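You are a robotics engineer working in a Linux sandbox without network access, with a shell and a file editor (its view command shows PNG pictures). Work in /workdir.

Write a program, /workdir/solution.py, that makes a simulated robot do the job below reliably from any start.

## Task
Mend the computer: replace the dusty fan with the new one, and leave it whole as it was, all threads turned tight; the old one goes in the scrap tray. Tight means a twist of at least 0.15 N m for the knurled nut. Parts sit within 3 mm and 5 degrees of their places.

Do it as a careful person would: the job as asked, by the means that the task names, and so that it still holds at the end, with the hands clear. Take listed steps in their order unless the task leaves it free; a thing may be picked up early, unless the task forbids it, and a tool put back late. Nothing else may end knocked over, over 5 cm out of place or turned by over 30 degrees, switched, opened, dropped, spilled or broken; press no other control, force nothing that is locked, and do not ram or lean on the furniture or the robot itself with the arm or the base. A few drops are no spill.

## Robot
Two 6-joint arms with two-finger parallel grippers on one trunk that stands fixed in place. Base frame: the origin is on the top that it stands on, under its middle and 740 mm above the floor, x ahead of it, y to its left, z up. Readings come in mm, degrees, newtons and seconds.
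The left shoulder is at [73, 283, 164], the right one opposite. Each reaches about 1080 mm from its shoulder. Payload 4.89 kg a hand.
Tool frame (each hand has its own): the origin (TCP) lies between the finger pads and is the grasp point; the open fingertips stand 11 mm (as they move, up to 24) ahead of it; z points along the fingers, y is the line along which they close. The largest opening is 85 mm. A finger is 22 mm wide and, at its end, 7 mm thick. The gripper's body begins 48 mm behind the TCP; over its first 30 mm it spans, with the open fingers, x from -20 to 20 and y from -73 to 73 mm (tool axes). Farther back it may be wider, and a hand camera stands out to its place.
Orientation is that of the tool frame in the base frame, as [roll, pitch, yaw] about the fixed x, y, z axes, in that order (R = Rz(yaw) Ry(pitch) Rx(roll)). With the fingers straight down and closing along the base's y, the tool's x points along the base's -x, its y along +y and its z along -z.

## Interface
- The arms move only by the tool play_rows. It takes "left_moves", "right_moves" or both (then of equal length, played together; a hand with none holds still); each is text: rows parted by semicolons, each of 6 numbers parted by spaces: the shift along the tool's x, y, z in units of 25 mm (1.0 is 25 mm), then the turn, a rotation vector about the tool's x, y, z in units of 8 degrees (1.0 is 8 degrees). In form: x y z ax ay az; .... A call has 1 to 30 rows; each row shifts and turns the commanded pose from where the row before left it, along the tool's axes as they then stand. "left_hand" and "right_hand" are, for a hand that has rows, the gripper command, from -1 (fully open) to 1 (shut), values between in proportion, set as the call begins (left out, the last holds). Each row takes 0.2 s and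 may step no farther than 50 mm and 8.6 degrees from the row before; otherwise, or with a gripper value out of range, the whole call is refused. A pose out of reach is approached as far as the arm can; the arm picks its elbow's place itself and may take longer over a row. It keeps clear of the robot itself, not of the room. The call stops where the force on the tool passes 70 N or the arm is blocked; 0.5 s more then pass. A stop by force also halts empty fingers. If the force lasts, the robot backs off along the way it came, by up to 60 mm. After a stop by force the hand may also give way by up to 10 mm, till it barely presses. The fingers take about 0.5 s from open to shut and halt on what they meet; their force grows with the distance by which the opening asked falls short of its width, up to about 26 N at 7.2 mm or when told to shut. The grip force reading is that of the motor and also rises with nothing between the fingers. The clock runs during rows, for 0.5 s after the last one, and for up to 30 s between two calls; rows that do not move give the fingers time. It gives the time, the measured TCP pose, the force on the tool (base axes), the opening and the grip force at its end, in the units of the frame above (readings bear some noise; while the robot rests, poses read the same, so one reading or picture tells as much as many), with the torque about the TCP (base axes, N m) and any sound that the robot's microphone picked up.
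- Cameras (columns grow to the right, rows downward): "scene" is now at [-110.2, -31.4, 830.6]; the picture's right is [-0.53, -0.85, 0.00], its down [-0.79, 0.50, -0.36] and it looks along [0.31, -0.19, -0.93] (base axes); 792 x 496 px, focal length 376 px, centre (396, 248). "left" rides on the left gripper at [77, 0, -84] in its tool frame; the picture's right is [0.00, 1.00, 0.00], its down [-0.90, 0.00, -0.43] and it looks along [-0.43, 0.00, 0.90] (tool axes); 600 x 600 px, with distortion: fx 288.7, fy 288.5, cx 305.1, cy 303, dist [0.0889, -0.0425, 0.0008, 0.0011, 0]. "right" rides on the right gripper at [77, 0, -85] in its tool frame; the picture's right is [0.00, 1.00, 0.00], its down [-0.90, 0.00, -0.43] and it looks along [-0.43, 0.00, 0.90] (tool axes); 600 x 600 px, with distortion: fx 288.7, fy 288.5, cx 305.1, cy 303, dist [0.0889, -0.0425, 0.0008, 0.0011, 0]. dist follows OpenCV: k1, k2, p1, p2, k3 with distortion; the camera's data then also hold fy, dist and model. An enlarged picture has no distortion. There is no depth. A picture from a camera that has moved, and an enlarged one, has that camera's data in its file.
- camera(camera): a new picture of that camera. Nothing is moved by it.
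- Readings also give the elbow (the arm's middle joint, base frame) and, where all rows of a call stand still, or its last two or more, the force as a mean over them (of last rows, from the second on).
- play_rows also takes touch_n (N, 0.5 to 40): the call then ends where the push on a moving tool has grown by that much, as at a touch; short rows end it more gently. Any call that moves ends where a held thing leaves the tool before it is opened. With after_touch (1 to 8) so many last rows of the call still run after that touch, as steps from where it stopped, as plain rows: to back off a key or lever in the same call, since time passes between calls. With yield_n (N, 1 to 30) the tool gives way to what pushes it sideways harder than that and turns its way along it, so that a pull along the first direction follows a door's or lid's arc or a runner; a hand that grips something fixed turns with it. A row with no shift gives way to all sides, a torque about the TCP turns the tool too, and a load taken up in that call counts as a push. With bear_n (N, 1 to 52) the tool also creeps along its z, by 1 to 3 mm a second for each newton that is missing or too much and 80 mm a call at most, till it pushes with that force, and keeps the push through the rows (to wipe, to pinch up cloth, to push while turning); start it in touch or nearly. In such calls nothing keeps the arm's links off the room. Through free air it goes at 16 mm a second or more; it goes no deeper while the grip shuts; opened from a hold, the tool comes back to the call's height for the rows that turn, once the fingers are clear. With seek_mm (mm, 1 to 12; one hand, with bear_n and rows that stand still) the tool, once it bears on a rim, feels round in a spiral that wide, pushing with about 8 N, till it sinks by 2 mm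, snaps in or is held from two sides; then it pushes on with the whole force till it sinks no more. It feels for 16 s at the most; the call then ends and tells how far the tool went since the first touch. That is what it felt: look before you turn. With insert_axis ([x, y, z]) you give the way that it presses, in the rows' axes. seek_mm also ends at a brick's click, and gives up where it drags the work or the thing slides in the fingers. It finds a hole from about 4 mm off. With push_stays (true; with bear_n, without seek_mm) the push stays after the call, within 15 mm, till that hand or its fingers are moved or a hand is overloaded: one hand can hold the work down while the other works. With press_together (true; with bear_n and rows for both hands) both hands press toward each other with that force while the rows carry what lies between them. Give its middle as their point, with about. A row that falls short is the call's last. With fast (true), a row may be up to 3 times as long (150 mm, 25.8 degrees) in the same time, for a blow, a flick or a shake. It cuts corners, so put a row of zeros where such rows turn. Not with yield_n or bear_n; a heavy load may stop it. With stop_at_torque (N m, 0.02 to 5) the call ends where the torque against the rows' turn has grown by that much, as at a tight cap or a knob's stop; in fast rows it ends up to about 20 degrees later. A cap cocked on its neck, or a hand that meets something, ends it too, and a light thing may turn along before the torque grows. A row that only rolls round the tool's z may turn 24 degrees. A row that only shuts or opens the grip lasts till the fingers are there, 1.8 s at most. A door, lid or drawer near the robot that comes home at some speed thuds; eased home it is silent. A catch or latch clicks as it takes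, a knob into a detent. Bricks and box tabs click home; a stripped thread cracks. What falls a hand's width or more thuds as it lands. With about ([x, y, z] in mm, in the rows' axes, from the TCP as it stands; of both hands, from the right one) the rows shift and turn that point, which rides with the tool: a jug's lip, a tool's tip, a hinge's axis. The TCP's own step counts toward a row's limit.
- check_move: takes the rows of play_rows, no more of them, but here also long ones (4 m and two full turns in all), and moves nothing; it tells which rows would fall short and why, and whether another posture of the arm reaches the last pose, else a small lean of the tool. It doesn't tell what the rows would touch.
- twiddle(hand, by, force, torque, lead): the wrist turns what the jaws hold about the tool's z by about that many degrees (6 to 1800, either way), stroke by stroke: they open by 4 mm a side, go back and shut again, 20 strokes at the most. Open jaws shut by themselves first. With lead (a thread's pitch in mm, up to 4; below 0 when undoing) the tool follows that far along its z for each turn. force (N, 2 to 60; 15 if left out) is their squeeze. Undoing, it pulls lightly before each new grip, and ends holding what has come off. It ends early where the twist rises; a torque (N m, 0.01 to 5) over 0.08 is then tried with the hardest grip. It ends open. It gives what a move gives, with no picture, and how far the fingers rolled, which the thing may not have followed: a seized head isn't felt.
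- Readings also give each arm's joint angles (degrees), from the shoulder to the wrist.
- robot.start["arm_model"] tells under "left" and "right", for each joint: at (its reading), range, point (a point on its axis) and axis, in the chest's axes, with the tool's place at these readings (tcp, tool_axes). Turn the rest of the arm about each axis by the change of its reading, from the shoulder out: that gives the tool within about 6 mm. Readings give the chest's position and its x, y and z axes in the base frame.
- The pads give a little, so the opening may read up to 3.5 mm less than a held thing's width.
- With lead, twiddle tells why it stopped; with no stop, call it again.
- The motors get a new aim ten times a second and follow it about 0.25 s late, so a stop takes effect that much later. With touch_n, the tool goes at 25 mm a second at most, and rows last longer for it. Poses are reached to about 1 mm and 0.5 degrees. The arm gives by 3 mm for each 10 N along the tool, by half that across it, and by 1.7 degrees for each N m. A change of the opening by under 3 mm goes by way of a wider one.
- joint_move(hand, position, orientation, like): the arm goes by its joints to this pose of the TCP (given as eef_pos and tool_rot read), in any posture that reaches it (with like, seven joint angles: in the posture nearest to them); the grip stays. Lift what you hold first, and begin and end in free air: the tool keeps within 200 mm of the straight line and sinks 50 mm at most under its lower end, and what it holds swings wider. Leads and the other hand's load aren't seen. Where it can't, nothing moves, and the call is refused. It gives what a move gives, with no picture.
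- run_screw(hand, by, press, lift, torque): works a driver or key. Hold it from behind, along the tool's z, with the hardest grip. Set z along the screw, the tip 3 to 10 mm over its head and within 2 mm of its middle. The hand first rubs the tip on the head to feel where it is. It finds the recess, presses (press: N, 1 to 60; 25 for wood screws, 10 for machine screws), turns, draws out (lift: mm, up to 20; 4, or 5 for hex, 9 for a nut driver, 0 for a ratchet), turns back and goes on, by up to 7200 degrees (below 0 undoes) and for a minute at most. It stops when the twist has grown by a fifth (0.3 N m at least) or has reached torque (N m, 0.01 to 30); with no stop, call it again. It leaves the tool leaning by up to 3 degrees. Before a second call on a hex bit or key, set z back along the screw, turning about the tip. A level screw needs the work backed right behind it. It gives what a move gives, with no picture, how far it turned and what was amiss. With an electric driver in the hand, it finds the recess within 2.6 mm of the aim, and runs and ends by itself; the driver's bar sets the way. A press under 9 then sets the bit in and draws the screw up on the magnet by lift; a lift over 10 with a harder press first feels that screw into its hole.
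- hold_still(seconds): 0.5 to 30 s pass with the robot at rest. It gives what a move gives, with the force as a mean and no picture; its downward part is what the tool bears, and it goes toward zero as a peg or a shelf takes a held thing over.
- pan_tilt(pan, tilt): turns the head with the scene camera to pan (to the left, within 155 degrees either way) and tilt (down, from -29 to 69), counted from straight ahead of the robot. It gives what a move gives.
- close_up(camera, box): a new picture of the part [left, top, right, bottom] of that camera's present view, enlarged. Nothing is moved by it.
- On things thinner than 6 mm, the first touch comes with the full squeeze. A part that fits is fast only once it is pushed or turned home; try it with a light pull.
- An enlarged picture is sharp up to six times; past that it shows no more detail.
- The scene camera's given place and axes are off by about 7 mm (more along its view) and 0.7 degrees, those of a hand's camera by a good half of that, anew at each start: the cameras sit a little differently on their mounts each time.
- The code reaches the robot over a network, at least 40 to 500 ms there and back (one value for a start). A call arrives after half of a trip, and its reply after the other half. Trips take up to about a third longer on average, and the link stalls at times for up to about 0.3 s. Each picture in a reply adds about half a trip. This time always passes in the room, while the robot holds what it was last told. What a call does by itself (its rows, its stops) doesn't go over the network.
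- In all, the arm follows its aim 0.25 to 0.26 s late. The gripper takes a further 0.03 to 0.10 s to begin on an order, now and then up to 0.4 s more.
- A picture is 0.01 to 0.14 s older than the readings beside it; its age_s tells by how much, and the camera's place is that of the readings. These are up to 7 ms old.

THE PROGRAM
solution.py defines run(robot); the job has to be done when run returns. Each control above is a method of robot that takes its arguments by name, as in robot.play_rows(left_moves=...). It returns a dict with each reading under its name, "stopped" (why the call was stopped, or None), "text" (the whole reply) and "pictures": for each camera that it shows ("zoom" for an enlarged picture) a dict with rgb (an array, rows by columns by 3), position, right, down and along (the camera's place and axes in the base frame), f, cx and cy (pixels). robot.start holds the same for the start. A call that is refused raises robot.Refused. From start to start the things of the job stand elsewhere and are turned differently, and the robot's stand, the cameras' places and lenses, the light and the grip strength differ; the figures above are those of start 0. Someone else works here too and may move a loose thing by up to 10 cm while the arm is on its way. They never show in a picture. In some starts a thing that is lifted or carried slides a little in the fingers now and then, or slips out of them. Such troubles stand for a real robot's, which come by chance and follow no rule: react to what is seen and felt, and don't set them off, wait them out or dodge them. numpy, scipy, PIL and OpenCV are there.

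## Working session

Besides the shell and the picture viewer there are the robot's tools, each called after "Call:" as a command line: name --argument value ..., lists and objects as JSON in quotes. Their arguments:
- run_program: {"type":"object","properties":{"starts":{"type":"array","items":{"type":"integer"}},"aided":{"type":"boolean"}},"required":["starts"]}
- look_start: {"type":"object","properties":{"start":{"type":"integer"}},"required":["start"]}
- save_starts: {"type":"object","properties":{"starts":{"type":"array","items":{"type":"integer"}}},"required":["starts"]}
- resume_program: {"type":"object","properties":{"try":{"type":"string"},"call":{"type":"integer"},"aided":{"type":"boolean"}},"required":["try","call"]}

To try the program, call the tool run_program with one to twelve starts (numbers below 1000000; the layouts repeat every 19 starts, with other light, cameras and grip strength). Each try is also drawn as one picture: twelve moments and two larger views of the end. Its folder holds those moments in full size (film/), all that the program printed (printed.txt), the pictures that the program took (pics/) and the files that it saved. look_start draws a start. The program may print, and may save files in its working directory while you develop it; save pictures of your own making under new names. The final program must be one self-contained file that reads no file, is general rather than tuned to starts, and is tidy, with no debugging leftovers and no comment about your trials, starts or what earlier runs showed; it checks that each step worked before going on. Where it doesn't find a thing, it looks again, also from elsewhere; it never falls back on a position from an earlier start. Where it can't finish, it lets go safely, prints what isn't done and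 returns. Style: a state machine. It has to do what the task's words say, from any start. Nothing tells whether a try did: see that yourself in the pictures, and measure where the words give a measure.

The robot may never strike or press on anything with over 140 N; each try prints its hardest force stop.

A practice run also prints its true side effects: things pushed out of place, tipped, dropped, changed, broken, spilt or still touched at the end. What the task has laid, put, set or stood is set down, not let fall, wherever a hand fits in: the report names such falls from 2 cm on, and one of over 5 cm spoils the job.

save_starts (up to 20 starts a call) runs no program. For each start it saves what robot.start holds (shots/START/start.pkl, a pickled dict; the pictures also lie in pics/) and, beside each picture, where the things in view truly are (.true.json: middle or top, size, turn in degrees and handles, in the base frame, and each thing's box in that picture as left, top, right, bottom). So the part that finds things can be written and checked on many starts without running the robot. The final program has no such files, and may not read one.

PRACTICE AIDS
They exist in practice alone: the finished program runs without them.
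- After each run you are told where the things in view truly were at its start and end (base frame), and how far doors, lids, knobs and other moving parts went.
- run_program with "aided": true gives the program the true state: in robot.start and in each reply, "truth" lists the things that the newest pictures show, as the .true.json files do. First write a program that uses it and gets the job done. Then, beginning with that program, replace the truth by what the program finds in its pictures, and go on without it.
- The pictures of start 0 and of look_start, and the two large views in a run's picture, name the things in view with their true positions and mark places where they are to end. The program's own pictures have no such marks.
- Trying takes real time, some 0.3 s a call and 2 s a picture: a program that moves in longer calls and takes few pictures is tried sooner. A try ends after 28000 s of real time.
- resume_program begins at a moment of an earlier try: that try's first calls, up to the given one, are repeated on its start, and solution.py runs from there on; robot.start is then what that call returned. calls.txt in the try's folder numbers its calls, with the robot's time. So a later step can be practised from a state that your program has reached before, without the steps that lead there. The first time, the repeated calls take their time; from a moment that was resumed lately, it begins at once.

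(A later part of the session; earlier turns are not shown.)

Call:
run_program --starts '[200,201,202,203,204,205,206,207,208,209]'

```text
start 200: the program ran to its end; ended at 602 s after 377 calls; force stops 0; side effects: none; picture: runs/041_start200/film.png
truly, at the start (base frame, mm): fan middle [273.0, -14.0, 18.0], turned -41.0 degrees; air duct middle [196.0, 132.0, 46.0], turned -90.0 degrees; knurled nut middle [196.0, 100.0, 60.0], turned -90.0 degrees; dusty fan middle [196.0, 160.0, 43.0], turned -90.0 degrees; scrap tray top [159.0, -236.0, 4.0], turned -98.0 degrees; computer leaflet middle [548.0, 523.0, 133.0], turned -91.0 degrees; vice jaw middle [790.0, 200.0, 130.0], slid to -0.0 (shut 0.0, open 80.0); vice screw bar middle [790.0, 125.0, 106.0], turned to 0.0 degrees (shut 0.0, open 200.0); balance pan middle [870.0, 622.0, 153.0], turned 0.0 degrees; lab balance tare button middle [930.0, 501.0, 121.0], slid to -0.0 (shut 0.0, open 2.0); repair board middle [249.0, 70.0, 5.0], turned -90.0 degrees
truly, at the end (base frame, mm): fan middle [194.0, 163.0, 43.0], turned -92.0 degrees; air duct middle [193.0, 135.0, 46.0], turned -92.0 degrees; knurled nut middle [192.0, 103.0, 60.0], turned 119.0 degrees; dusty fan middle [160.0, -237.0, 12.0], turned -158.0 degrees; scrap tray top [159.0, -236.0, 4.0], turned -98.0 degrees; computer leaflet middle [548.0, 523.0, 133.0], turned -91.0 degrees; red patch lead middle [320.0, 530.0, 2.0]; yellow patch lead middle [320.0, 594.0, 2.0]
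truly, parts that move: vice jaw slides from 0 (shut) to 80 (open) mm: -0 at the start, -0 to -0 on the way, -0 at the end; vice screw bar turns from 0 (shut) to 200 (open) degrees: 0 at the start, 0 to 0 on the way, 0 at the end; lab balance tare button slides from 0 (shut) to 2 (open) mm: -0 at the start, -0 to -0 on the way, -0 at the end
Trying to fit the new fan: the new fan is not in its seat.
The fan is replaced, the computer is whole and the nut is tight.

start 201: the program ran to its end; ended at 580 s after 358 calls; force stops 0; side effects: none; picture: runs/041_start201/film.png
truly, at the start (base frame, mm): fan middle [278.0, -78.0, 18.0], turned -85.0 degrees; air duct middle [196.0, 132.0, 46.0], turned -90.0 degrees; knurled nut middle [196.0, 100.0, 60.0], turned -90.0 degrees; dusty fan middle [196.0, 160.0, 43.0], turned -90.0 degrees; scrap tray top [152.0, -229.0, 4.0], turned -83.0 degrees; computer leaflet middle [556.0, 515.0, 133.0], turned -90.0 degrees; vice jaw middle [790.0, 200.0, 130.0], slid to -0.0 (shut 0.0, open 80.0); vice screw bar middle [790.0, 125.0, 106.0], turned to 0.0 degrees (shut 0.0, open 200.0); red patch lead middle [320.0, 530.0, 2.0]; class computer middle [214.0, 130.0, 37.0], turned -90.0 degrees; yellow patch lead middle [320.0, 594.0, 2.0]
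truly, at the end (base frame, mm): fan middle [194.0, 162.0, 43.0], turned -92.0 degrees; air duct middle [193.0, 136.0, 46.0], turned -92.0 degrees; knurled nut middle [193.0, 103.0, 60.0], turned 121.0 degrees; dusty fan middle [152.0, -224.0, 12.0], turned -143.0 degrees; scrap tray top [152.0, -229.0, 4.0], turned -83.0 degrees; computer leaflet middle [556.0, 515.0, 133.0], turned -90.0 degrees; red patch lead middle [320.0, 530.0, 2.0]; yellow patch lead middle [320.0, 594.0, 2.0]
truly, parts that move: vice jaw slides from 0 (shut) to 80 (open) mm: -0 at the start, -0 to -0 on the way, -0 at the end; vice screw bar turns from 0 (shut) to 200 (open) degrees: 0 at the start, 0 to 0 on the way, 0 at the end
The fan is replaced, the computer is whole and the nut is tight.

start 202: the program ran to its end; ended at 448 s after 341 calls; force stops 0; side effects: none; picture: runs/041_start202/film.png
truly, at the start (base frame, mm): fan middle [149.0, -105.0, 18.0], turned -129.0 degrees; air duct middle [196.0, 132.0, 46.0], turned -90.0 degrees; knurled nut middle [196.0, 100.0, 60.0], turned -90.0 degrees; dusty fan middle [196.0, 160.0, 43.0], turned -90.0 degrees; scrap tray top [165.0, -240.0, 4.0], turned -102.0 degrees; vice jaw middle [790.0, 200.0, 130.0], slid to -0.0 (shut 0.0, open 80.0); computer leaflet middle [556.0, 515.0, 133.0], turned -90.0 degrees; vice screw bar middle [790.0, 125.0, 106.0], turned to 0.0 degrees (shut 0.0, open 200.0); class computer middle [214.0, 130.0, 37.0], turned -90.0 degrees; repair board middle [249.0, 70.0, 5.0], turned -90.0 degrees; red patch lead middle [320.0, 530.0, 2.0]
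truly, at the end (base frame, mm): fan middle [195.0, 160.0, 43.0], turned -91.0 degrees; air duct middle [195.0, 133.0, 46.0], turned -91.0 degrees; knurled nut middle [194.0, 101.0, 60.0], turned 120.0 degrees; dusty fan middle [172.0, -241.0, 12.0], turned -162.0 degrees; scrap tray top [165.0, -240.0, 4.0], turned -102.0 degrees; computer leaflet middle [556.0, 515.0, 133.0], turned -90.0 degrees; red patch lead middle [320.0, 530.0, 2.0]; yellow patch lead middle [320.0, 594.0, 2.0]
truly, parts that move: vice jaw slides from 0 (shut) to 80 (open) mm: -0 at the start, -0 to -0 on the way, -0 at the end; vice screw bar turns from 0 (shut) to 200 (open) degrees: 0 at the start, 0 to 0 on the way, 0 at the end
The fan is replaced, the computer is whole and the nut is tight.

start 203: the program ran to its end; ended at 514 s after 328 calls; force stops 0; side effects: none; picture: runs/041_start203/film.png
truly, at the start (base frame, mm): fan middle [113.0, -72.0, 18.0], turned 62.0 degrees; air duct middle [146.0, 132.0, 46.0], turned -90.0 degrees; knurled nut middle [146.0, 100.0, 60.0], turned -90.0 degrees; dusty fan middle [146.0, 160.0, 43.0], turned -90.0 degrees; scrap tray top [134.0, -227.0, 4.0], turned -97.0 degrees; computer leaflet middle [500.0, 514.0, 133.0], turned -91.0 degrees; vice jaw middle [740.0, 199.0, 130.0], slid to -0.0 (shut 0.0, open 80.0); vice screw bar middle [740.0, 125.0, 106.0], turned to 0.0 degrees (shut 0.0, open 200.0); lab balance tare button middle [880.0, 501.0, 121.0], slid to -0.0 (shut 0.0, open 2.0); balance pan middle [820.0, 621.0, 153.0], turned 0.0 degrees; red patch lead middle [270.0, 530.0, 2.0]
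truly, at the end (base frame, mm): fan middle [146.0, 162.0, 43.0], turned -91.0 degrees; air duct middle [145.0, 134.0, 46.0], turned -91.0 degrees; knurled nut middle [144.0, 102.0, 60.0], turned 114.0 degrees; dusty fan middle [133.0, -228.0, 12.0], turned -157.0 degrees; scrap tray top [134.0, -227.0, 4.0], turned -97.0 degrees; computer leaflet middle [500.0, 514.0, 133.0], turned -91.0 degrees; red patch lead middle [270.0, 530.0, 2.0]
truly, parts that move: vice jaw slides from 0 (shut) to 80 (open) mm: -0 at the start, -0 to -0 on the way, -0 at the end; vice screw bar turns from 0 (shut) to 200 (open) degrees: 0 at the start, 0 to 0 on the way, 0 at the end; lab balance tare button slides from 0 (shut) to 2 (open) mm: -0 at the start, -0 to -0 on the way, -0 at the end
The fan is replaced, the computer is whole and the nut is tight.

start 204: the program ran to its end; ended at 461 s after 330 calls; force stops 0; side effects: none; picture: runs/041_start204/film.png
truly, at the start (base frame, mm): fan middle [137.0, -23.0, 18.0], turned -135.0 degrees; air duct middle [196.0, 132.0, 46.0], turned -90.0 degrees; knurled nut middle [196.0, 100.0, 60.0], turned -90.0 degrees; dusty fan middle [196.0, 160.0, 43.0], turned -90.0 degrees; scrap tray top [177.0, -232.0, 4.0], turned -87.0 degrees; computer leaflet middle [546.0, 525.0, 133.0], turned -90.0 degrees; red patch lead middle [320.0, 530.0, 2.0]; yellow patch lead middle [320.0, 594.0, 2.0]; vice screw bar middle [790.0, 125.0, 106.0], turned to 0.0 degrees (shut 0.0, open 200.0); vice jaw middle [790.0, 199.0, 130.0], slid to -0.0 (shut 0.0, open 80.0); black patch lead middle [320.0, 658.0, 2.0]
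truly, at the end (base frame, mm): fan middle [193.0, 161.0, 43.0], turned -91.0 degrees; air duct middle [193.0, 132.0, 46.0], turned -91.0 degrees; knurled nut middle [192.0, 100.0, 60.0], turned 118.0 degrees; dusty fan middle [174.0, -231.0, 12.0], turned -148.0 degrees; scrap tray top [177.0, -232.0, 4.0], turned -87.0 degrees; computer leaflet middle [546.0, 525.0, 133.0], turned -90.0 degrees; red patch lead middle [320.0, 530.0, 2.0]; yellow patch lead middle [320.0, 594.0, 2.0]
truly, parts that move: vice screw bar turns from 0 (shut) to 200 (open) degrees: 0 at the start, 0 to 0 on the way, 0 at the end; vice jaw slides from 0 (shut) to 80 (open) mm: -0 at the start, -0 to -0 on the way, -0 at the end
The fan is replaced, the computer is whole and the nut is tight.

start 205: the program ran to its end; ended at 437 s after 325 calls; force stops 0; side effects: none; picture: runs/041_start205/film.png
truly, at the start (base frame, mm): fan middle [198.0, -185.0, 18.0], turned -5.0 degrees; air duct middle [196.0, 32.0, 46.0], turned -90.0 degrees; knurled nut middle [196.0, 0.0, 60.0], turned -90.0 degrees; dusty fan middle [196.0, 60.0, 43.0], turned -90.0 degrees; repair board middle [249.0, -30.0, 5.0], turned -90.0 degrees; vice screw bar middle [790.0, 25.0, 106.0], turned to 0.0 degrees (shut 0.0, open 200.0); class computer middle [214.0, 30.0, 37.0], turned -90.0 degrees; vice jaw middle [790.0, 99.0, 130.0], slid to -0.0 (shut 0.0, open 80.0); scrap tray middle [219.0, -334.0, 13.0], turned -84.0 degrees
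truly, at the end (base frame, mm): fan middle [195.0, 61.0, 43.0], turned -91.0 degrees; air duct middle [195.0, 33.0, 46.0], turned -91.0 degrees; knurled nut middle [194.0, 1.0, 60.0], turned 111.0 degrees; dusty fan middle [213.0, -339.0, 12.0], turned -174.0 degrees; scrap tray top [219.0, -334.0, 4.0], turned -84.0 degrees; computer leaflet middle [554.0, 424.0, 133.0], turned -90.0 degrees; red patch lead middle [320.0, 430.0, 2.0]; yellow patch lead middle [320.0, 494.0, 2.0]; black patch lead middle [320.0, 558.0, 2.0]
truly, parts that move: vice screw bar turns from 0 (shut) to 200 (open) degrees: 0 at the start, 0 to 0 on the way, 0 at the end; vice jaw slides from 0 (shut) to 80 (open) mm: -0 at the start, -0 to -0 on the way, -0 at the end
The fan is replaced, the computer is whole and the nut is tight.

start 206: the program ran to its end; ended at 479 s after 345 calls; force stops 0; side effects: none; picture: runs/041_start206/film.png
truly, at the start (base frame, mm): fan middle [156.0, -7.0, 18.0], turned 144.0 degrees; air duct middle [196.0, 132.0, 46.0], turned -90.0 degrees; knurled nut middle [196.0, 100.0, 60.0], turned -90.0 degrees; dusty fan middle [196.0, 160.0, 43.0], turned -90.0 degrees; scrap tray top [192.0, -232.0, 4.0], turned -93.0 degrees; computer leaflet middle [556.0, 515.0, 133.0], turned -90.0 degrees; balance pan middle [870.0, 621.0, 153.0], turned 0.0 degrees; vice screw bar middle [790.0, 125.0, 106.0], turned to 0.0 degrees (shut 0.0, open 200.0); vice jaw middle [790.0, 199.0, 130.0], slid to -0.0 (shut 0.0, open 80.0); lab balance side door middle [972.0, 620.0, 252.0], slid to 0.0 (shut 0.0, open 108.0); lab balance tare button middle [930.0, 501.0, 121.0], slid to -0.0 (shut 0.0, open 2.0); red patch lead middle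 [320.0, 530.0, 2.0]; yellow patch lead middle [320.0, 594.0, 2.0]; black patch lead middle [320.0, 658.0, 2.0]
truly, at the end (base frame, mm): fan middle [195.0, 162.0, 43.0], turned -92.0 degrees; air duct middle [194.0, 134.0, 46.0], turned -92.0 degrees; knurled nut middle [193.0, 103.0, 60.0], turned 121.0 degrees; dusty fan middle [191.0, -232.0, 12.0], turned -153.0 degrees; scrap tray top [192.0, -232.0, 4.0], turned -93.0 degrees; computer leaflet middle [556.0, 515.0, 133.0], turned -90.0 degrees; red patch lead middle [320.0, 530.0, 2.0]; yellow patch lead middle [320.0, 594.0, 2.0]
truly, parts that move: vice screw bar turns from 0 (shut) to 200 (open) degrees: 0 at the start, 0 to 0 on the way, 0 at the end; vice jaw slides from 0 (shut) to 80 (open) mm: -0 at the start, -0 to -0 on the way, -0 at the end; lab balance side door slides from 0 (shut) to 108 (open) mm: 0 at the start, 0 to 0 on the way, 0 at the end; lab balance tare button slides from 0 (shut) to 2 (open) mm: -0 at the start, -0 to -0 on the way, -0 at the end
Trying to fit the duct: the duct has moved.
The fan is replaced, the computer is whole and the nut is tight.

start 207: the program ran to its end; ended at 480 s after 357 calls; force stops 0; side effects: none; picture: runs/041_start207/film.png
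truly, at the start (base frame, mm): fan middle [70.0, -147.0, 8.0], turned 64.0 degrees; air duct middle [196.0, 32.0, 46.0], turned -90.0 degrees; knurled nut middle [196.0, 0.0, 60.0], turned -90.0 degrees; dusty fan middle [196.0, 60.0, 43.0], turned -90.0 degrees; vice jaw middle [790.0, 100.0, 130.0], slid to -0.0 (shut 0.0, open 80.0); vice screw bar middle [790.0, 25.0, 106.0], turned to 0.0 degrees (shut 0.0, open 200.0); computer leaflet middle [556.0, 415.0, 133.0], turned -90.0 degrees; repair board middle [249.0, -30.0, 5.0], turned -90.0 degrees; class computer middle [214.0, 30.0, 37.0], turned -90.0 degrees
truly, at the end (base frame, mm): fan middle [194.0, 62.0, 43.0], turned -92.0 degrees; air duct middle [193.0, 35.0, 46.0], turned -92.0 degrees; knurled nut middle [193.0, 2.0, 60.0], turned 118.0 degrees; dusty fan middle [169.0, -330.0, 12.0], turned 34.0 degrees; scrap tray top [165.0, -330.0, 4.0], turned -87.0 degrees; computer leaflet middle [556.0, 415.0, 133.0], turned -90.0 degrees; red patch lead middle [320.0, 430.0, 2.0]; yellow patch lead middle [320.0, 494.0, 2.0]; black patch lead middle [320.0, 558.0, 2.0]
truly, parts that move: vice jaw slides from 0 (shut) to 80 (open) mm: -0 at the start, -0 to -0 on the way, -0 at the end; vice screw bar turns from 0 (shut) to 200 (open) degrees: 0 at the start, 0 to 0 on the way, 0 at the end
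The fan is replaced, the computer is whole and the nut is tight.

start 208: the program ran to its end; ended at 495 s after 329 calls; force stops 0; side effects: none; picture: runs/041_start208/film.png
truly, at the start (base frame, mm): fan middle [175.0, -98.0, 18.0], turned -97.0 degrees; air duct middle [196.0, 132.0, 46.0], turned -90.0 degrees; knurled nut middle [196.0, 100.0, 60.0], turned -90.0 degrees; dusty fan middle [196.0, 160.0, 43.0], turned -90.0 degrees; scrap tray top [191.0, -234.0, 4.0], turned -77.0 degrees; vice jaw middle [790.0, 200.0, 130.0], slid to -0.0 (shut 0.0, open 80.0); computer leaflet middle [556.0, 515.0, 133.0], turned -90.0 degrees; vice screw bar middle [790.0, 125.0, 106.0], turned to 0.0 degrees (shut 0.0, open 200.0)
truly, at the end (base frame, mm): fan middle [194.0, 162.0, 43.0], turned -92.0 degrees; air duct middle [193.0, 135.0, 46.0], turned -91.0 degrees; knurled nut middle [193.0, 102.0, 60.0], turned 118.0 degrees; dusty fan middle [192.0, -238.0, 12.0], turned -138.0 degrees; scrap tray top [191.0, -234.0, 4.0], turned -77.0 degrees; computer leaflet middle [556.0, 515.0, 133.0], turned -90.0 degrees; red patch lead middle [320.0, 530.0, 2.0]; yellow patch lead middle [320.0, 594.0, 2.0]
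truly, parts that move: vice jaw slides from 0 (shut) to 80 (open) mm: -0 at the start, -0 to -0 on the way, -0 at the end; vice screw bar turns from 0 (shut) to 200 (open) degrees: 0 at the start, 0 to 0 on the way, 0 at the end
The fan is replaced, the computer is whole and the nut is tight.

start 209: the program ran to its end; ended at 530 s after 330 calls; force stops 0; side effects: none; picture: runs/041_start209/film.png
truly, at the start (base frame, mm): fan middle [217.0, -42.0, 18.0], turned -42.0 degrees; air duct middle [146.0, 132.0, 46.0], turned -90.0 degrees; knurled nut middle [146.0, 100.0, 60.0], turned -90.0 degrees; dusty fan middle [146.0, 160.0, 43.0], turned -90.0 degrees; scrap tray top [176.0, -221.0, 4.0], turned -94.0 degrees; computer leaflet middle [506.0, 515.0, 133.0], turned -90.0 degrees; vice screw bar middle [740.0, 125.0, 106.0], turned to 0.0 degrees (shut 0.0, open 200.0); balance pan middle [820.0, 621.0, 153.0], turned 0.0 degrees; vice jaw middle [740.0, 199.0, 130.0], slid to -0.0 (shut 0.0, open 80.0); lab balance tare button middle [880.0, 501.0, 121.0], slid to -0.0 (shut 0.0, open 2.0); red patch lead middle [270.0, 530.0, 2.0]; yellow patch lead middle [270.0, 594.0, 2.0]; lab balance side door middle [922.0, 620.0, 252.0], slid to 0.0 (shut 0.0, open 108.0); black patch lead middle [270.0, 658.0, 2.0]
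truly, at the end (base frame, mm): fan middle [145.0, 163.0, 43.0], turned -92.0 degrees; air duct middle [144.0, 134.0, 46.0], turned -92.0 degrees; knurled nut middle [143.0, 102.0, 60.0], turned 113.0 degrees; dusty fan middle [176.0, -226.0, 12.0], turned -154.0 degrees; scrap tray top [176.0, -221.0, 4.0], turned -94.0 degrees; computer leaflet middle [506.0, 515.0, 133.0], turned -90.0 degrees; red patch lead middle [270.0, 530.0, 2.0]
truly, parts that move: vice screw bar turns from 0 (shut) to 200 (open) degrees: 0 at the start, 0 to 0 on the way, 0 at the end; vice jaw slides from 0 (shut) to 80 (open) mm: -0 at the start, -0 to -0 on the way, -0 at the end; lab balance tare button slides from 0 (shut) to 2 (open) mm: -0 at the start, -0 to -0 on the way, -0 at the end; lab balance side door slides from 0 (shut) to 108 (open) mm: 0 at the start, 0 to 0 on the way, 0 at the end
The fan is replaced, the computer is whole and the nut is tight.
```

```bash
cd /workdir; cp solution.py final_v1.py; tail -32 runs/041_start201/calls.txt; ls runs/041_start201 runs/041_start201/film
```

```text
327 541.0 s play_rows
328 542.6 s play_rows
329 544.2 s play_rows
330 544.6 s close_up
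331 546.1 s play_rows
332 547.4 s play_rows
333 549.2 s play_rows
334 550.4 s play_rows
335 552.0 s play_rows
336 553.0 s play_rows
337 553.4 s close_up
338 555.3 s play_rows
339 556.4 s play_rows
340 558.1 s play_rows
341 559.1 s play_rows
342 559.4 s close_up
343 560.1 s check_move
344 564.0 s play_rows
345 564.3 s close_up
346 564.9 s check_move
347 566.3 s play_rows
348 566.7 s close_up
349 567.2 s check_move
350 571.1 s play_rows
351 571.4 s close_up
352 572.0 s close_up
353 572.6 s check_move
354 574.0 s play_rows
355 574.4 s close_up
356 574.9 s close_up
357 577.4 s play_rows
358 580.1 s play_rows
runs/041_start201:
calls.txt
film
film.png
pics
printed.txt
solution.py

runs/041_start201/film:
00_0s.png
01_29s.png
02_60s.png
03_85s.png
04_108s.png
05_137s.png
06_185s.png
07_237s.png
08_297s.png
09_369s.png
10_486s.png
11_580s.png
```

View /workdir/runs/041_start200/film.png

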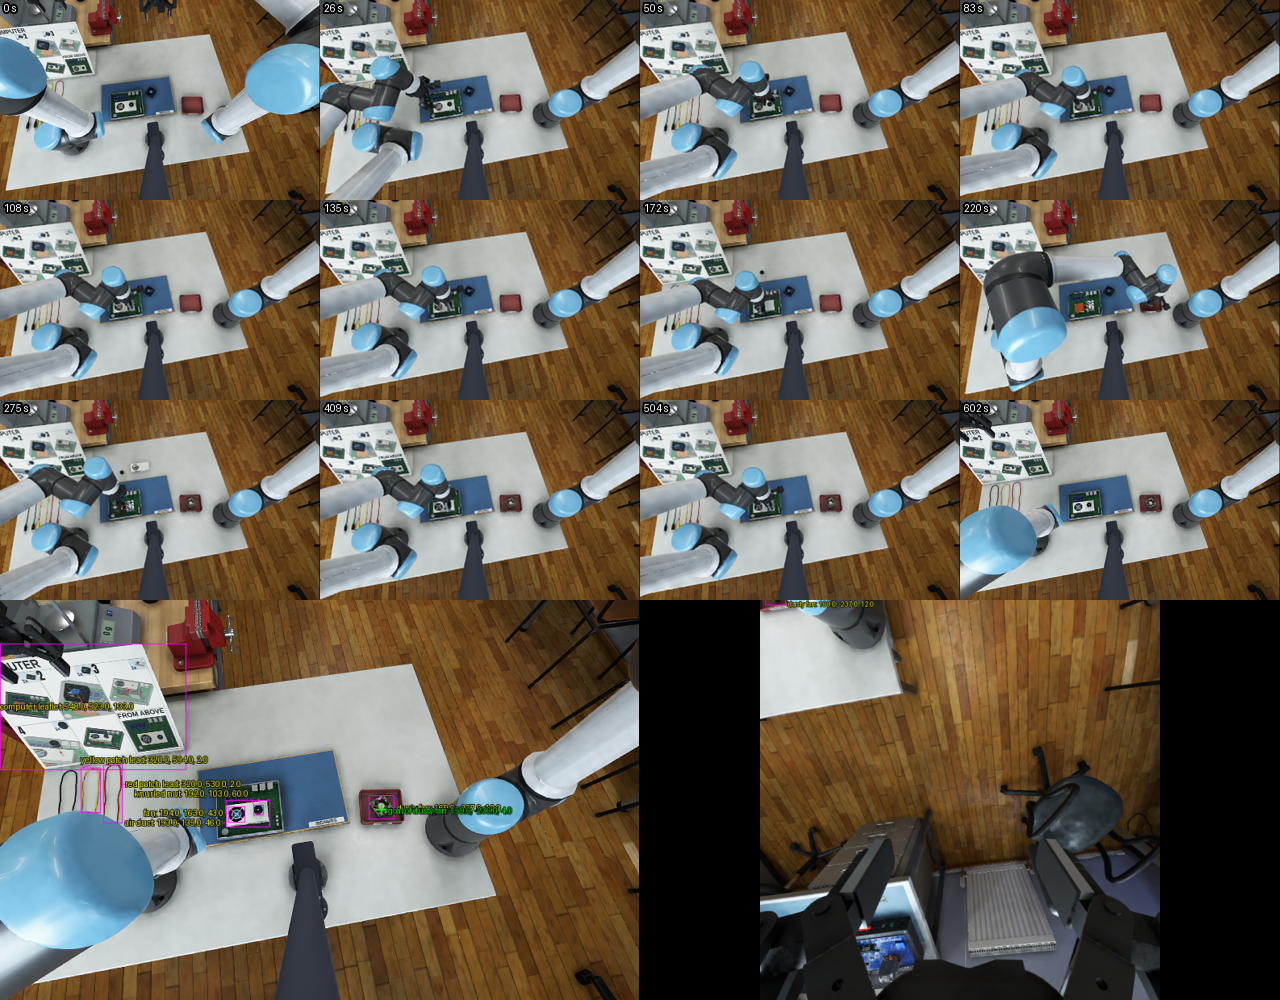

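```bash
cd /workdir; cat > solution.py <<'E'
Z = '0 0 0 0 0 0'
def run(robot):
    def yaw():
        r = robot.camera(camera='left')
        t = {t['name']: t for t in r['truth']}
        return t['knurled nut']['yaw'] - t['air duct']['yaw']
    def roll(deg, pace, **o):
        n = min(30, int(round(abs(deg) / pace)))
        return robot.play_rows(left_moves=';'.join(['0 0 0 0 0 %.4f' % (deg / n / 8)] * n), **o)
    print('as left', yaw())
    r = robot.play_rows(left_moves=';'.join([Z] * 3), left_hand=1)
    print('grip', r['left_grip_force'], r['left_ft_torque'], yaw())
    r = roll(-40, 2, stop_at_torque=0.15)
    print('loosen 0.15:', bool(r['stopped']), r['left_ft_torque'][2], yaw())
    for T in (0.1, 0.15, 0.2, 0.1, 0.15, 0.2, 0.1, 0.15, 0.2, 0.25, 0.25, 0.25, 0.3, 0.3):
        roll(yaw() - 245, 6)
        y0 = yaw()
        r = roll(60, 2, stop_at_torque=T)
        print('T', T, 'from', y0, 'stopped', bool(r['stopped']), 'Tz', r['left_ft_torque'][2], 'at', yaw(), 'j6', r['left_joint angles'][6])
    robot.play_rows(left_moves=';'.join([Z] * 3), left_hand=0)
E
```

```text
(no output)
```

Call:
resume_program --try "runs/041_start201" --call 342 --aided true

```text
start 201: the program ran to its end; ended at 682 s after 76 calls; force stops 0; side effects: none; picture: runs/042_start201/film.png
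truly, at the start (base frame, mm): fan middle [278.0, -78.0, 18.0], turned -85.0 degrees; air duct middle [196.0, 132.0, 46.0], turned -90.0 degrees; knurled nut middle [196.0, 100.0, 60.0], turned -90.0 degrees; dusty fan middle [196.0, 160.0, 43.0], turned -90.0 degrees; scrap tray top [152.0, -229.0, 4.0], turned -83.0 degrees; computer leaflet middle [556.0, 515.0, 133.0], turned -90.0 degrees; vice jaw middle [790.0, 200.0, 130.0], slid to -0.0 (shut 0.0, open 80.0); vice screw bar middle [790.0, 125.0, 106.0], turned to 0.0 degrees (shut 0.0, open 200.0); red patch lead middle [320.0, 530.0, 2.0]; class computer middle [214.0, 130.0, 37.0], turned -90.0 degrees; yellow patch lead middle [320.0, 594.0, 2.0]
truly, at the end (base frame, mm): fan middle [194.0, 163.0, 43.0], turned -93.0 degrees; air duct middle [192.0, 137.0, 46.0], turned -94.0 degrees; knurled nut middle [191.0, 104.0, 60.0], turned 119.0 degrees; dusty fan middle [152.0, -224.0, 12.0], turned -143.0 degrees; scrap tray top [152.0, -229.0, 4.0], turned -83.0 degrees; class computer middle [210.0, 133.0, 37.0], turned -93.0 degrees; repair board middle [250.0, 70.0, 5.0], turned -90.0 degrees; scrap tray middle [152.0, -229.0, 13.0], turned -83.0 degrees; red banana plug middle [170.0, 510.0, 6.0], turned 94.0 degrees
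truly, parts that move: vice jaw slides from 0 (shut) to 80 (open) mm: -0 at the start, -0 to -0 on the way, -0 at the end; vice screw bar turns from 0 (shut) to 200 (open) degrees: 0 at the start, 0 to 0 on the way, 0 at the end
as left 213.0
grip 35.2 [0.02, -0.04, -0.04] 213.0
loosen 0.15: True 0.19 214.0
T 0.1 from 245.0 stopped True Tz -0.04 at 236.0 j6 83.2
T 0.15 from 246.0 stopped True Tz -0.06 at 230.0 j6 76.7
T 0.2 from 245.0 stopped True Tz -0.07 at 224.0 j6 69.6
T 0.1 from 245.0 stopped True Tz -0.07 at 234.0 j6 79.4
T 0.15 from 246.0 stopped True Tz -0.09 at 230.0 j6 75.3
T 0.2 from 245.0 stopped True Tz 0.02 at 225.0 j6 69.8
T 0.1 from 245.0 stopped True Tz -0.04 at 236.0 j6 81.7
T 0.15 from 246.0 stopped True Tz -0.08 at 230.0 j6 75.0
T 0.2 from 245.0 stopped True Tz -0.12 at 222.0 j6 67.5
T 0.25 from 245.0 stopped True Tz -0.09 at 219.0 j6 63.7
T 0.25 from 245.0 stopped True Tz -0.06 at 219.0 j6 63.6
T 0.25 from 245.0 stopped True Tz -0.1 at 219.0 j6 62.5
T 0.3 from 244.0 stopped True Tz -0.16 at 214.0 j6 57.6
T 0.3 from 244.0 stopped True Tz -0.18 at 213.0 j6 56.7
```

```bash
cd /workdir; cp final_v1.py solution.py
```

```text
(no output)
```

```bash
cd /workdir; cmp solution.py runs/041_start200/solution.py && echo same; cat runs/041_start200/printed.txt; ls runs/041_start200/pics | grep png | tr '\n' ' '; echo; awk '$1>=150 && $1<=215' runs/041_start200/calls.txt | awk '{printf "%s:%s:%s ", $1,$2,$4}'; echo; cat dev/mont.py; ls runs/041_start206/pics | grep png | tr '\n' ' '
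```

```text
same
Trying to fit the new fan: the new fan is not in its seat.
The fan is replaced, the computer is whole and the nut is tight.
000_left.png 000_right.png 000_scene.png 007_scene.png 013_zoom.png 018_zoom.png 023_zoom.png 028_zoom.png 033_zoom.png 036_zoom.png 039_zoom.png 041_zoom.png 051_zoom.png 059_zoom.png 067_zoom.png 076_zoom.png 083_zoom.png 092_zoom.png 101_zoom.png 114_zoom.png 118_zoom.png 119_zoom.png 123_zoom.png 125_zoom.png 137_zoom.png 141_zoom.png 144_zoom.png 145_zoom.png 149_zoom.png 156_zoom.png 162_zoom.png 169_zoom.png 173_zoom.png 176_zoom.png 179_zoom.png 184_zoom.png 190_zoom.png 196_zoom.png 198_zoom.png 206_zoom.png 207_zoom.png 214_zoom.png 217_zoom.png 220_zoom.png 225_zoom.png 229_zoom.png 232_zoom.png 235_zoom.png 236_zoom.png 239_zoom.png 242_zoom.png 247_zoom.png 250_zoom.png 254_zoom.png 261_zoom.png 270_zoom.png 271_zoom.png 274_zoom.png 278_zoom.png 282_zoom.png 289_zoom.png 295_zoom.png 299_zoom.png 306_zoom.png 318_zoom.png 326_zoom.png 332_zoom.png 341_zoom.png 347_zoom.png 353_zoom.png 363_zoom.png 369_zoom.png 378_zoom.png 390_zoom.png 396_zoom.png 401_zoom.png 406_zoom.png 409_zoom.png 412_zoom.png 416_zoom.png 417_zoom.png 420_zoom.png 421_zoom.png 
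150:240.3:check_move 151:243.1:play_rows 152:245.2:play_rows 153:245.4:close_up 154:246.6:play_rows 155:247.8:play_rows 156:248.9:play_rows 157:250.0:play_rows 158:252.2:play_rows 159:252.3:close_up 160:253.6:play_rows 161:254.7:play_rows 162:256.2:play_rows 163:260.6:play_rows 164:260.8:close_up 165:262.2:play_rows 166:262.4:close_up 167:263.7:play_rows 168:264.9:play_rows 169:267.4:play_rows 170:268.7:play_rows 171:270.3:play_rows 172:270.5:check_move 173:272.6:play_rows 174:272.9:close_up 175:273.2:close_up 176:274.9:play_rows 177:276.2:play_rows 178:277.8:play_rows 179:278.0:check_move 180:279.9:play_rows 181:280.2:close_up 182:280.5:check_move 183:284.1:play_rows 184:284.3:close_up 185:284.6:check_move 186:288.1:play_rows 187:288.4:close_up 188:288.7:check_move 189:295.5:play_rows 190:297.4:play_rows 191:297.6:close_up 192:327.9:check_move 193:329.9:play_rows 194:330.1:close_up 195:330.4:check_move 196:332.0:play_rows 197:332.2:close_up 198:332.6:check_move 199:334.1:play_rows 200:334.3:close_up 201:334.7:close_up 202:335.1:check_move 203:336.4:play_rows 204:336.6:close_up 205:336.9:check_move 206:340.1:play_rows 207:340.3:close_up 208:341.6:check_move 209:345.3:play_rows 210:347.4:play_rows 211:347.6:close_up 212:348.9:play_rows 213:350.9:play_rows 214:351.1:close_up 215:352.4:play_rows 
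import sys, numpy as np
from PIL import Image, ImageDraw
def mont(files, out, cols=2, size=None, rot=False):
    ims=[Image.open(f).convert('RGB') for f in files]
    if size: ims=[i.resize((size,int(size*i.height/i.width)),Image.LANCZOS) for i in ims]
    if rot: ims=[i.rotate(180) for i in ims]
    w=max(i.width for i in ims);h=max(i.height for i in ims)
    rows=(len(ims)+cols-1)//cols
    M=Image.new('RGB',(w*cols,h*rows))
    for k,(i,f) in enumerate(zip(ims,files)):
        ImageDraw.Draw(i).text((3,3),'/'.join(f.split('/')[-3:]).replace('/pics',''),fill=(255,255,0))
        M.paste(i,(k%cols*w,k//cols*h))
    M.save(out)
if __name__=='__main__':
    import argparse
    a=argparse.ArgumentParser();a.add_argument('f',nargs='+');a.add_argument('-o',default='/tmp/m.png');a.add_argument('-c',type=int,default=2);a.add_argument('-s',type=int);a.add_argument('-r',action='store_true')
    a=a.parse_args();mont(a.f,a.o,a.c,a.s,a.r)
000_left.png 000_right.png 000_scene.png 007_scene.png 013_zoom.png 018_zoom.png 023_zoom.png 028_zoom.png 033_zoom.png 036_zoom.png 038_zoom.png 042_zoom.png 050_zoom.png 057_zoom.png 065_zoom.png 075_zoom.png 082_zoom.png 090_zoom.png 101_zoom.png 115_zoom.png 118_zoom.png 119_zoom.png 124_zoom.png 128_zoom.png 140_zoom.png 143_zoom.png 147_zoom.png 148_zoom.png 152_zoom.png 156_zoom.png 162_zoom.png 165_zoom.png 173_zoom.png 176_zoom.png 180_zoom.png 183_zoom.png 187_zoom.png 191_zoom.png 195_zoom.png 202_zoom.png 210_zoom.png 211_zoom.png 214_zoom.png 218_zoom.png 222_zoom.png 228_zoom.png 232_zoom.png 235_left.png 238_zoom.png 242_zoom.png 251_zoom.png 255_zoom.png 257_zoom.png 267_zoom.png 268_zoom.png 271_zoom.png 275_zoom.png 279_zoom.png 284_zoom.png 290_zoom.png 293_zoom.png 300_zoom.png 307_zoom.png 313_zoom.png 321_zoom.png 328_zoom.png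 337_zoom.png 342_zoom.png 350_zoom.png 355_zoom.png 360_zoom.png 366_zoom.png 371_zoom.png 374_zoom.png 377_zoom.png 380_zoom.png 381_zoom.png 384_zoom.png 385_zoom.png 
```

```bash
cd /workdir; P=runs/041_start200/pics; python3 dev/mont.py $P/{179,184,190,196,198,206,207,214,217,220,225,229,232,235,236,239}_zoom.png -c 4 -s 400 -o /tmp/m200.png; P=runs/041_start206/pics; python3 dev/mont.py $P/{143,147,148,218,222,228,232}_zoom.png $P/235_left.png $P/{238,242,251,255}_zoom.png -c 4 -s 360 -o /tmp/m206.png
```

```text
(no output)
```

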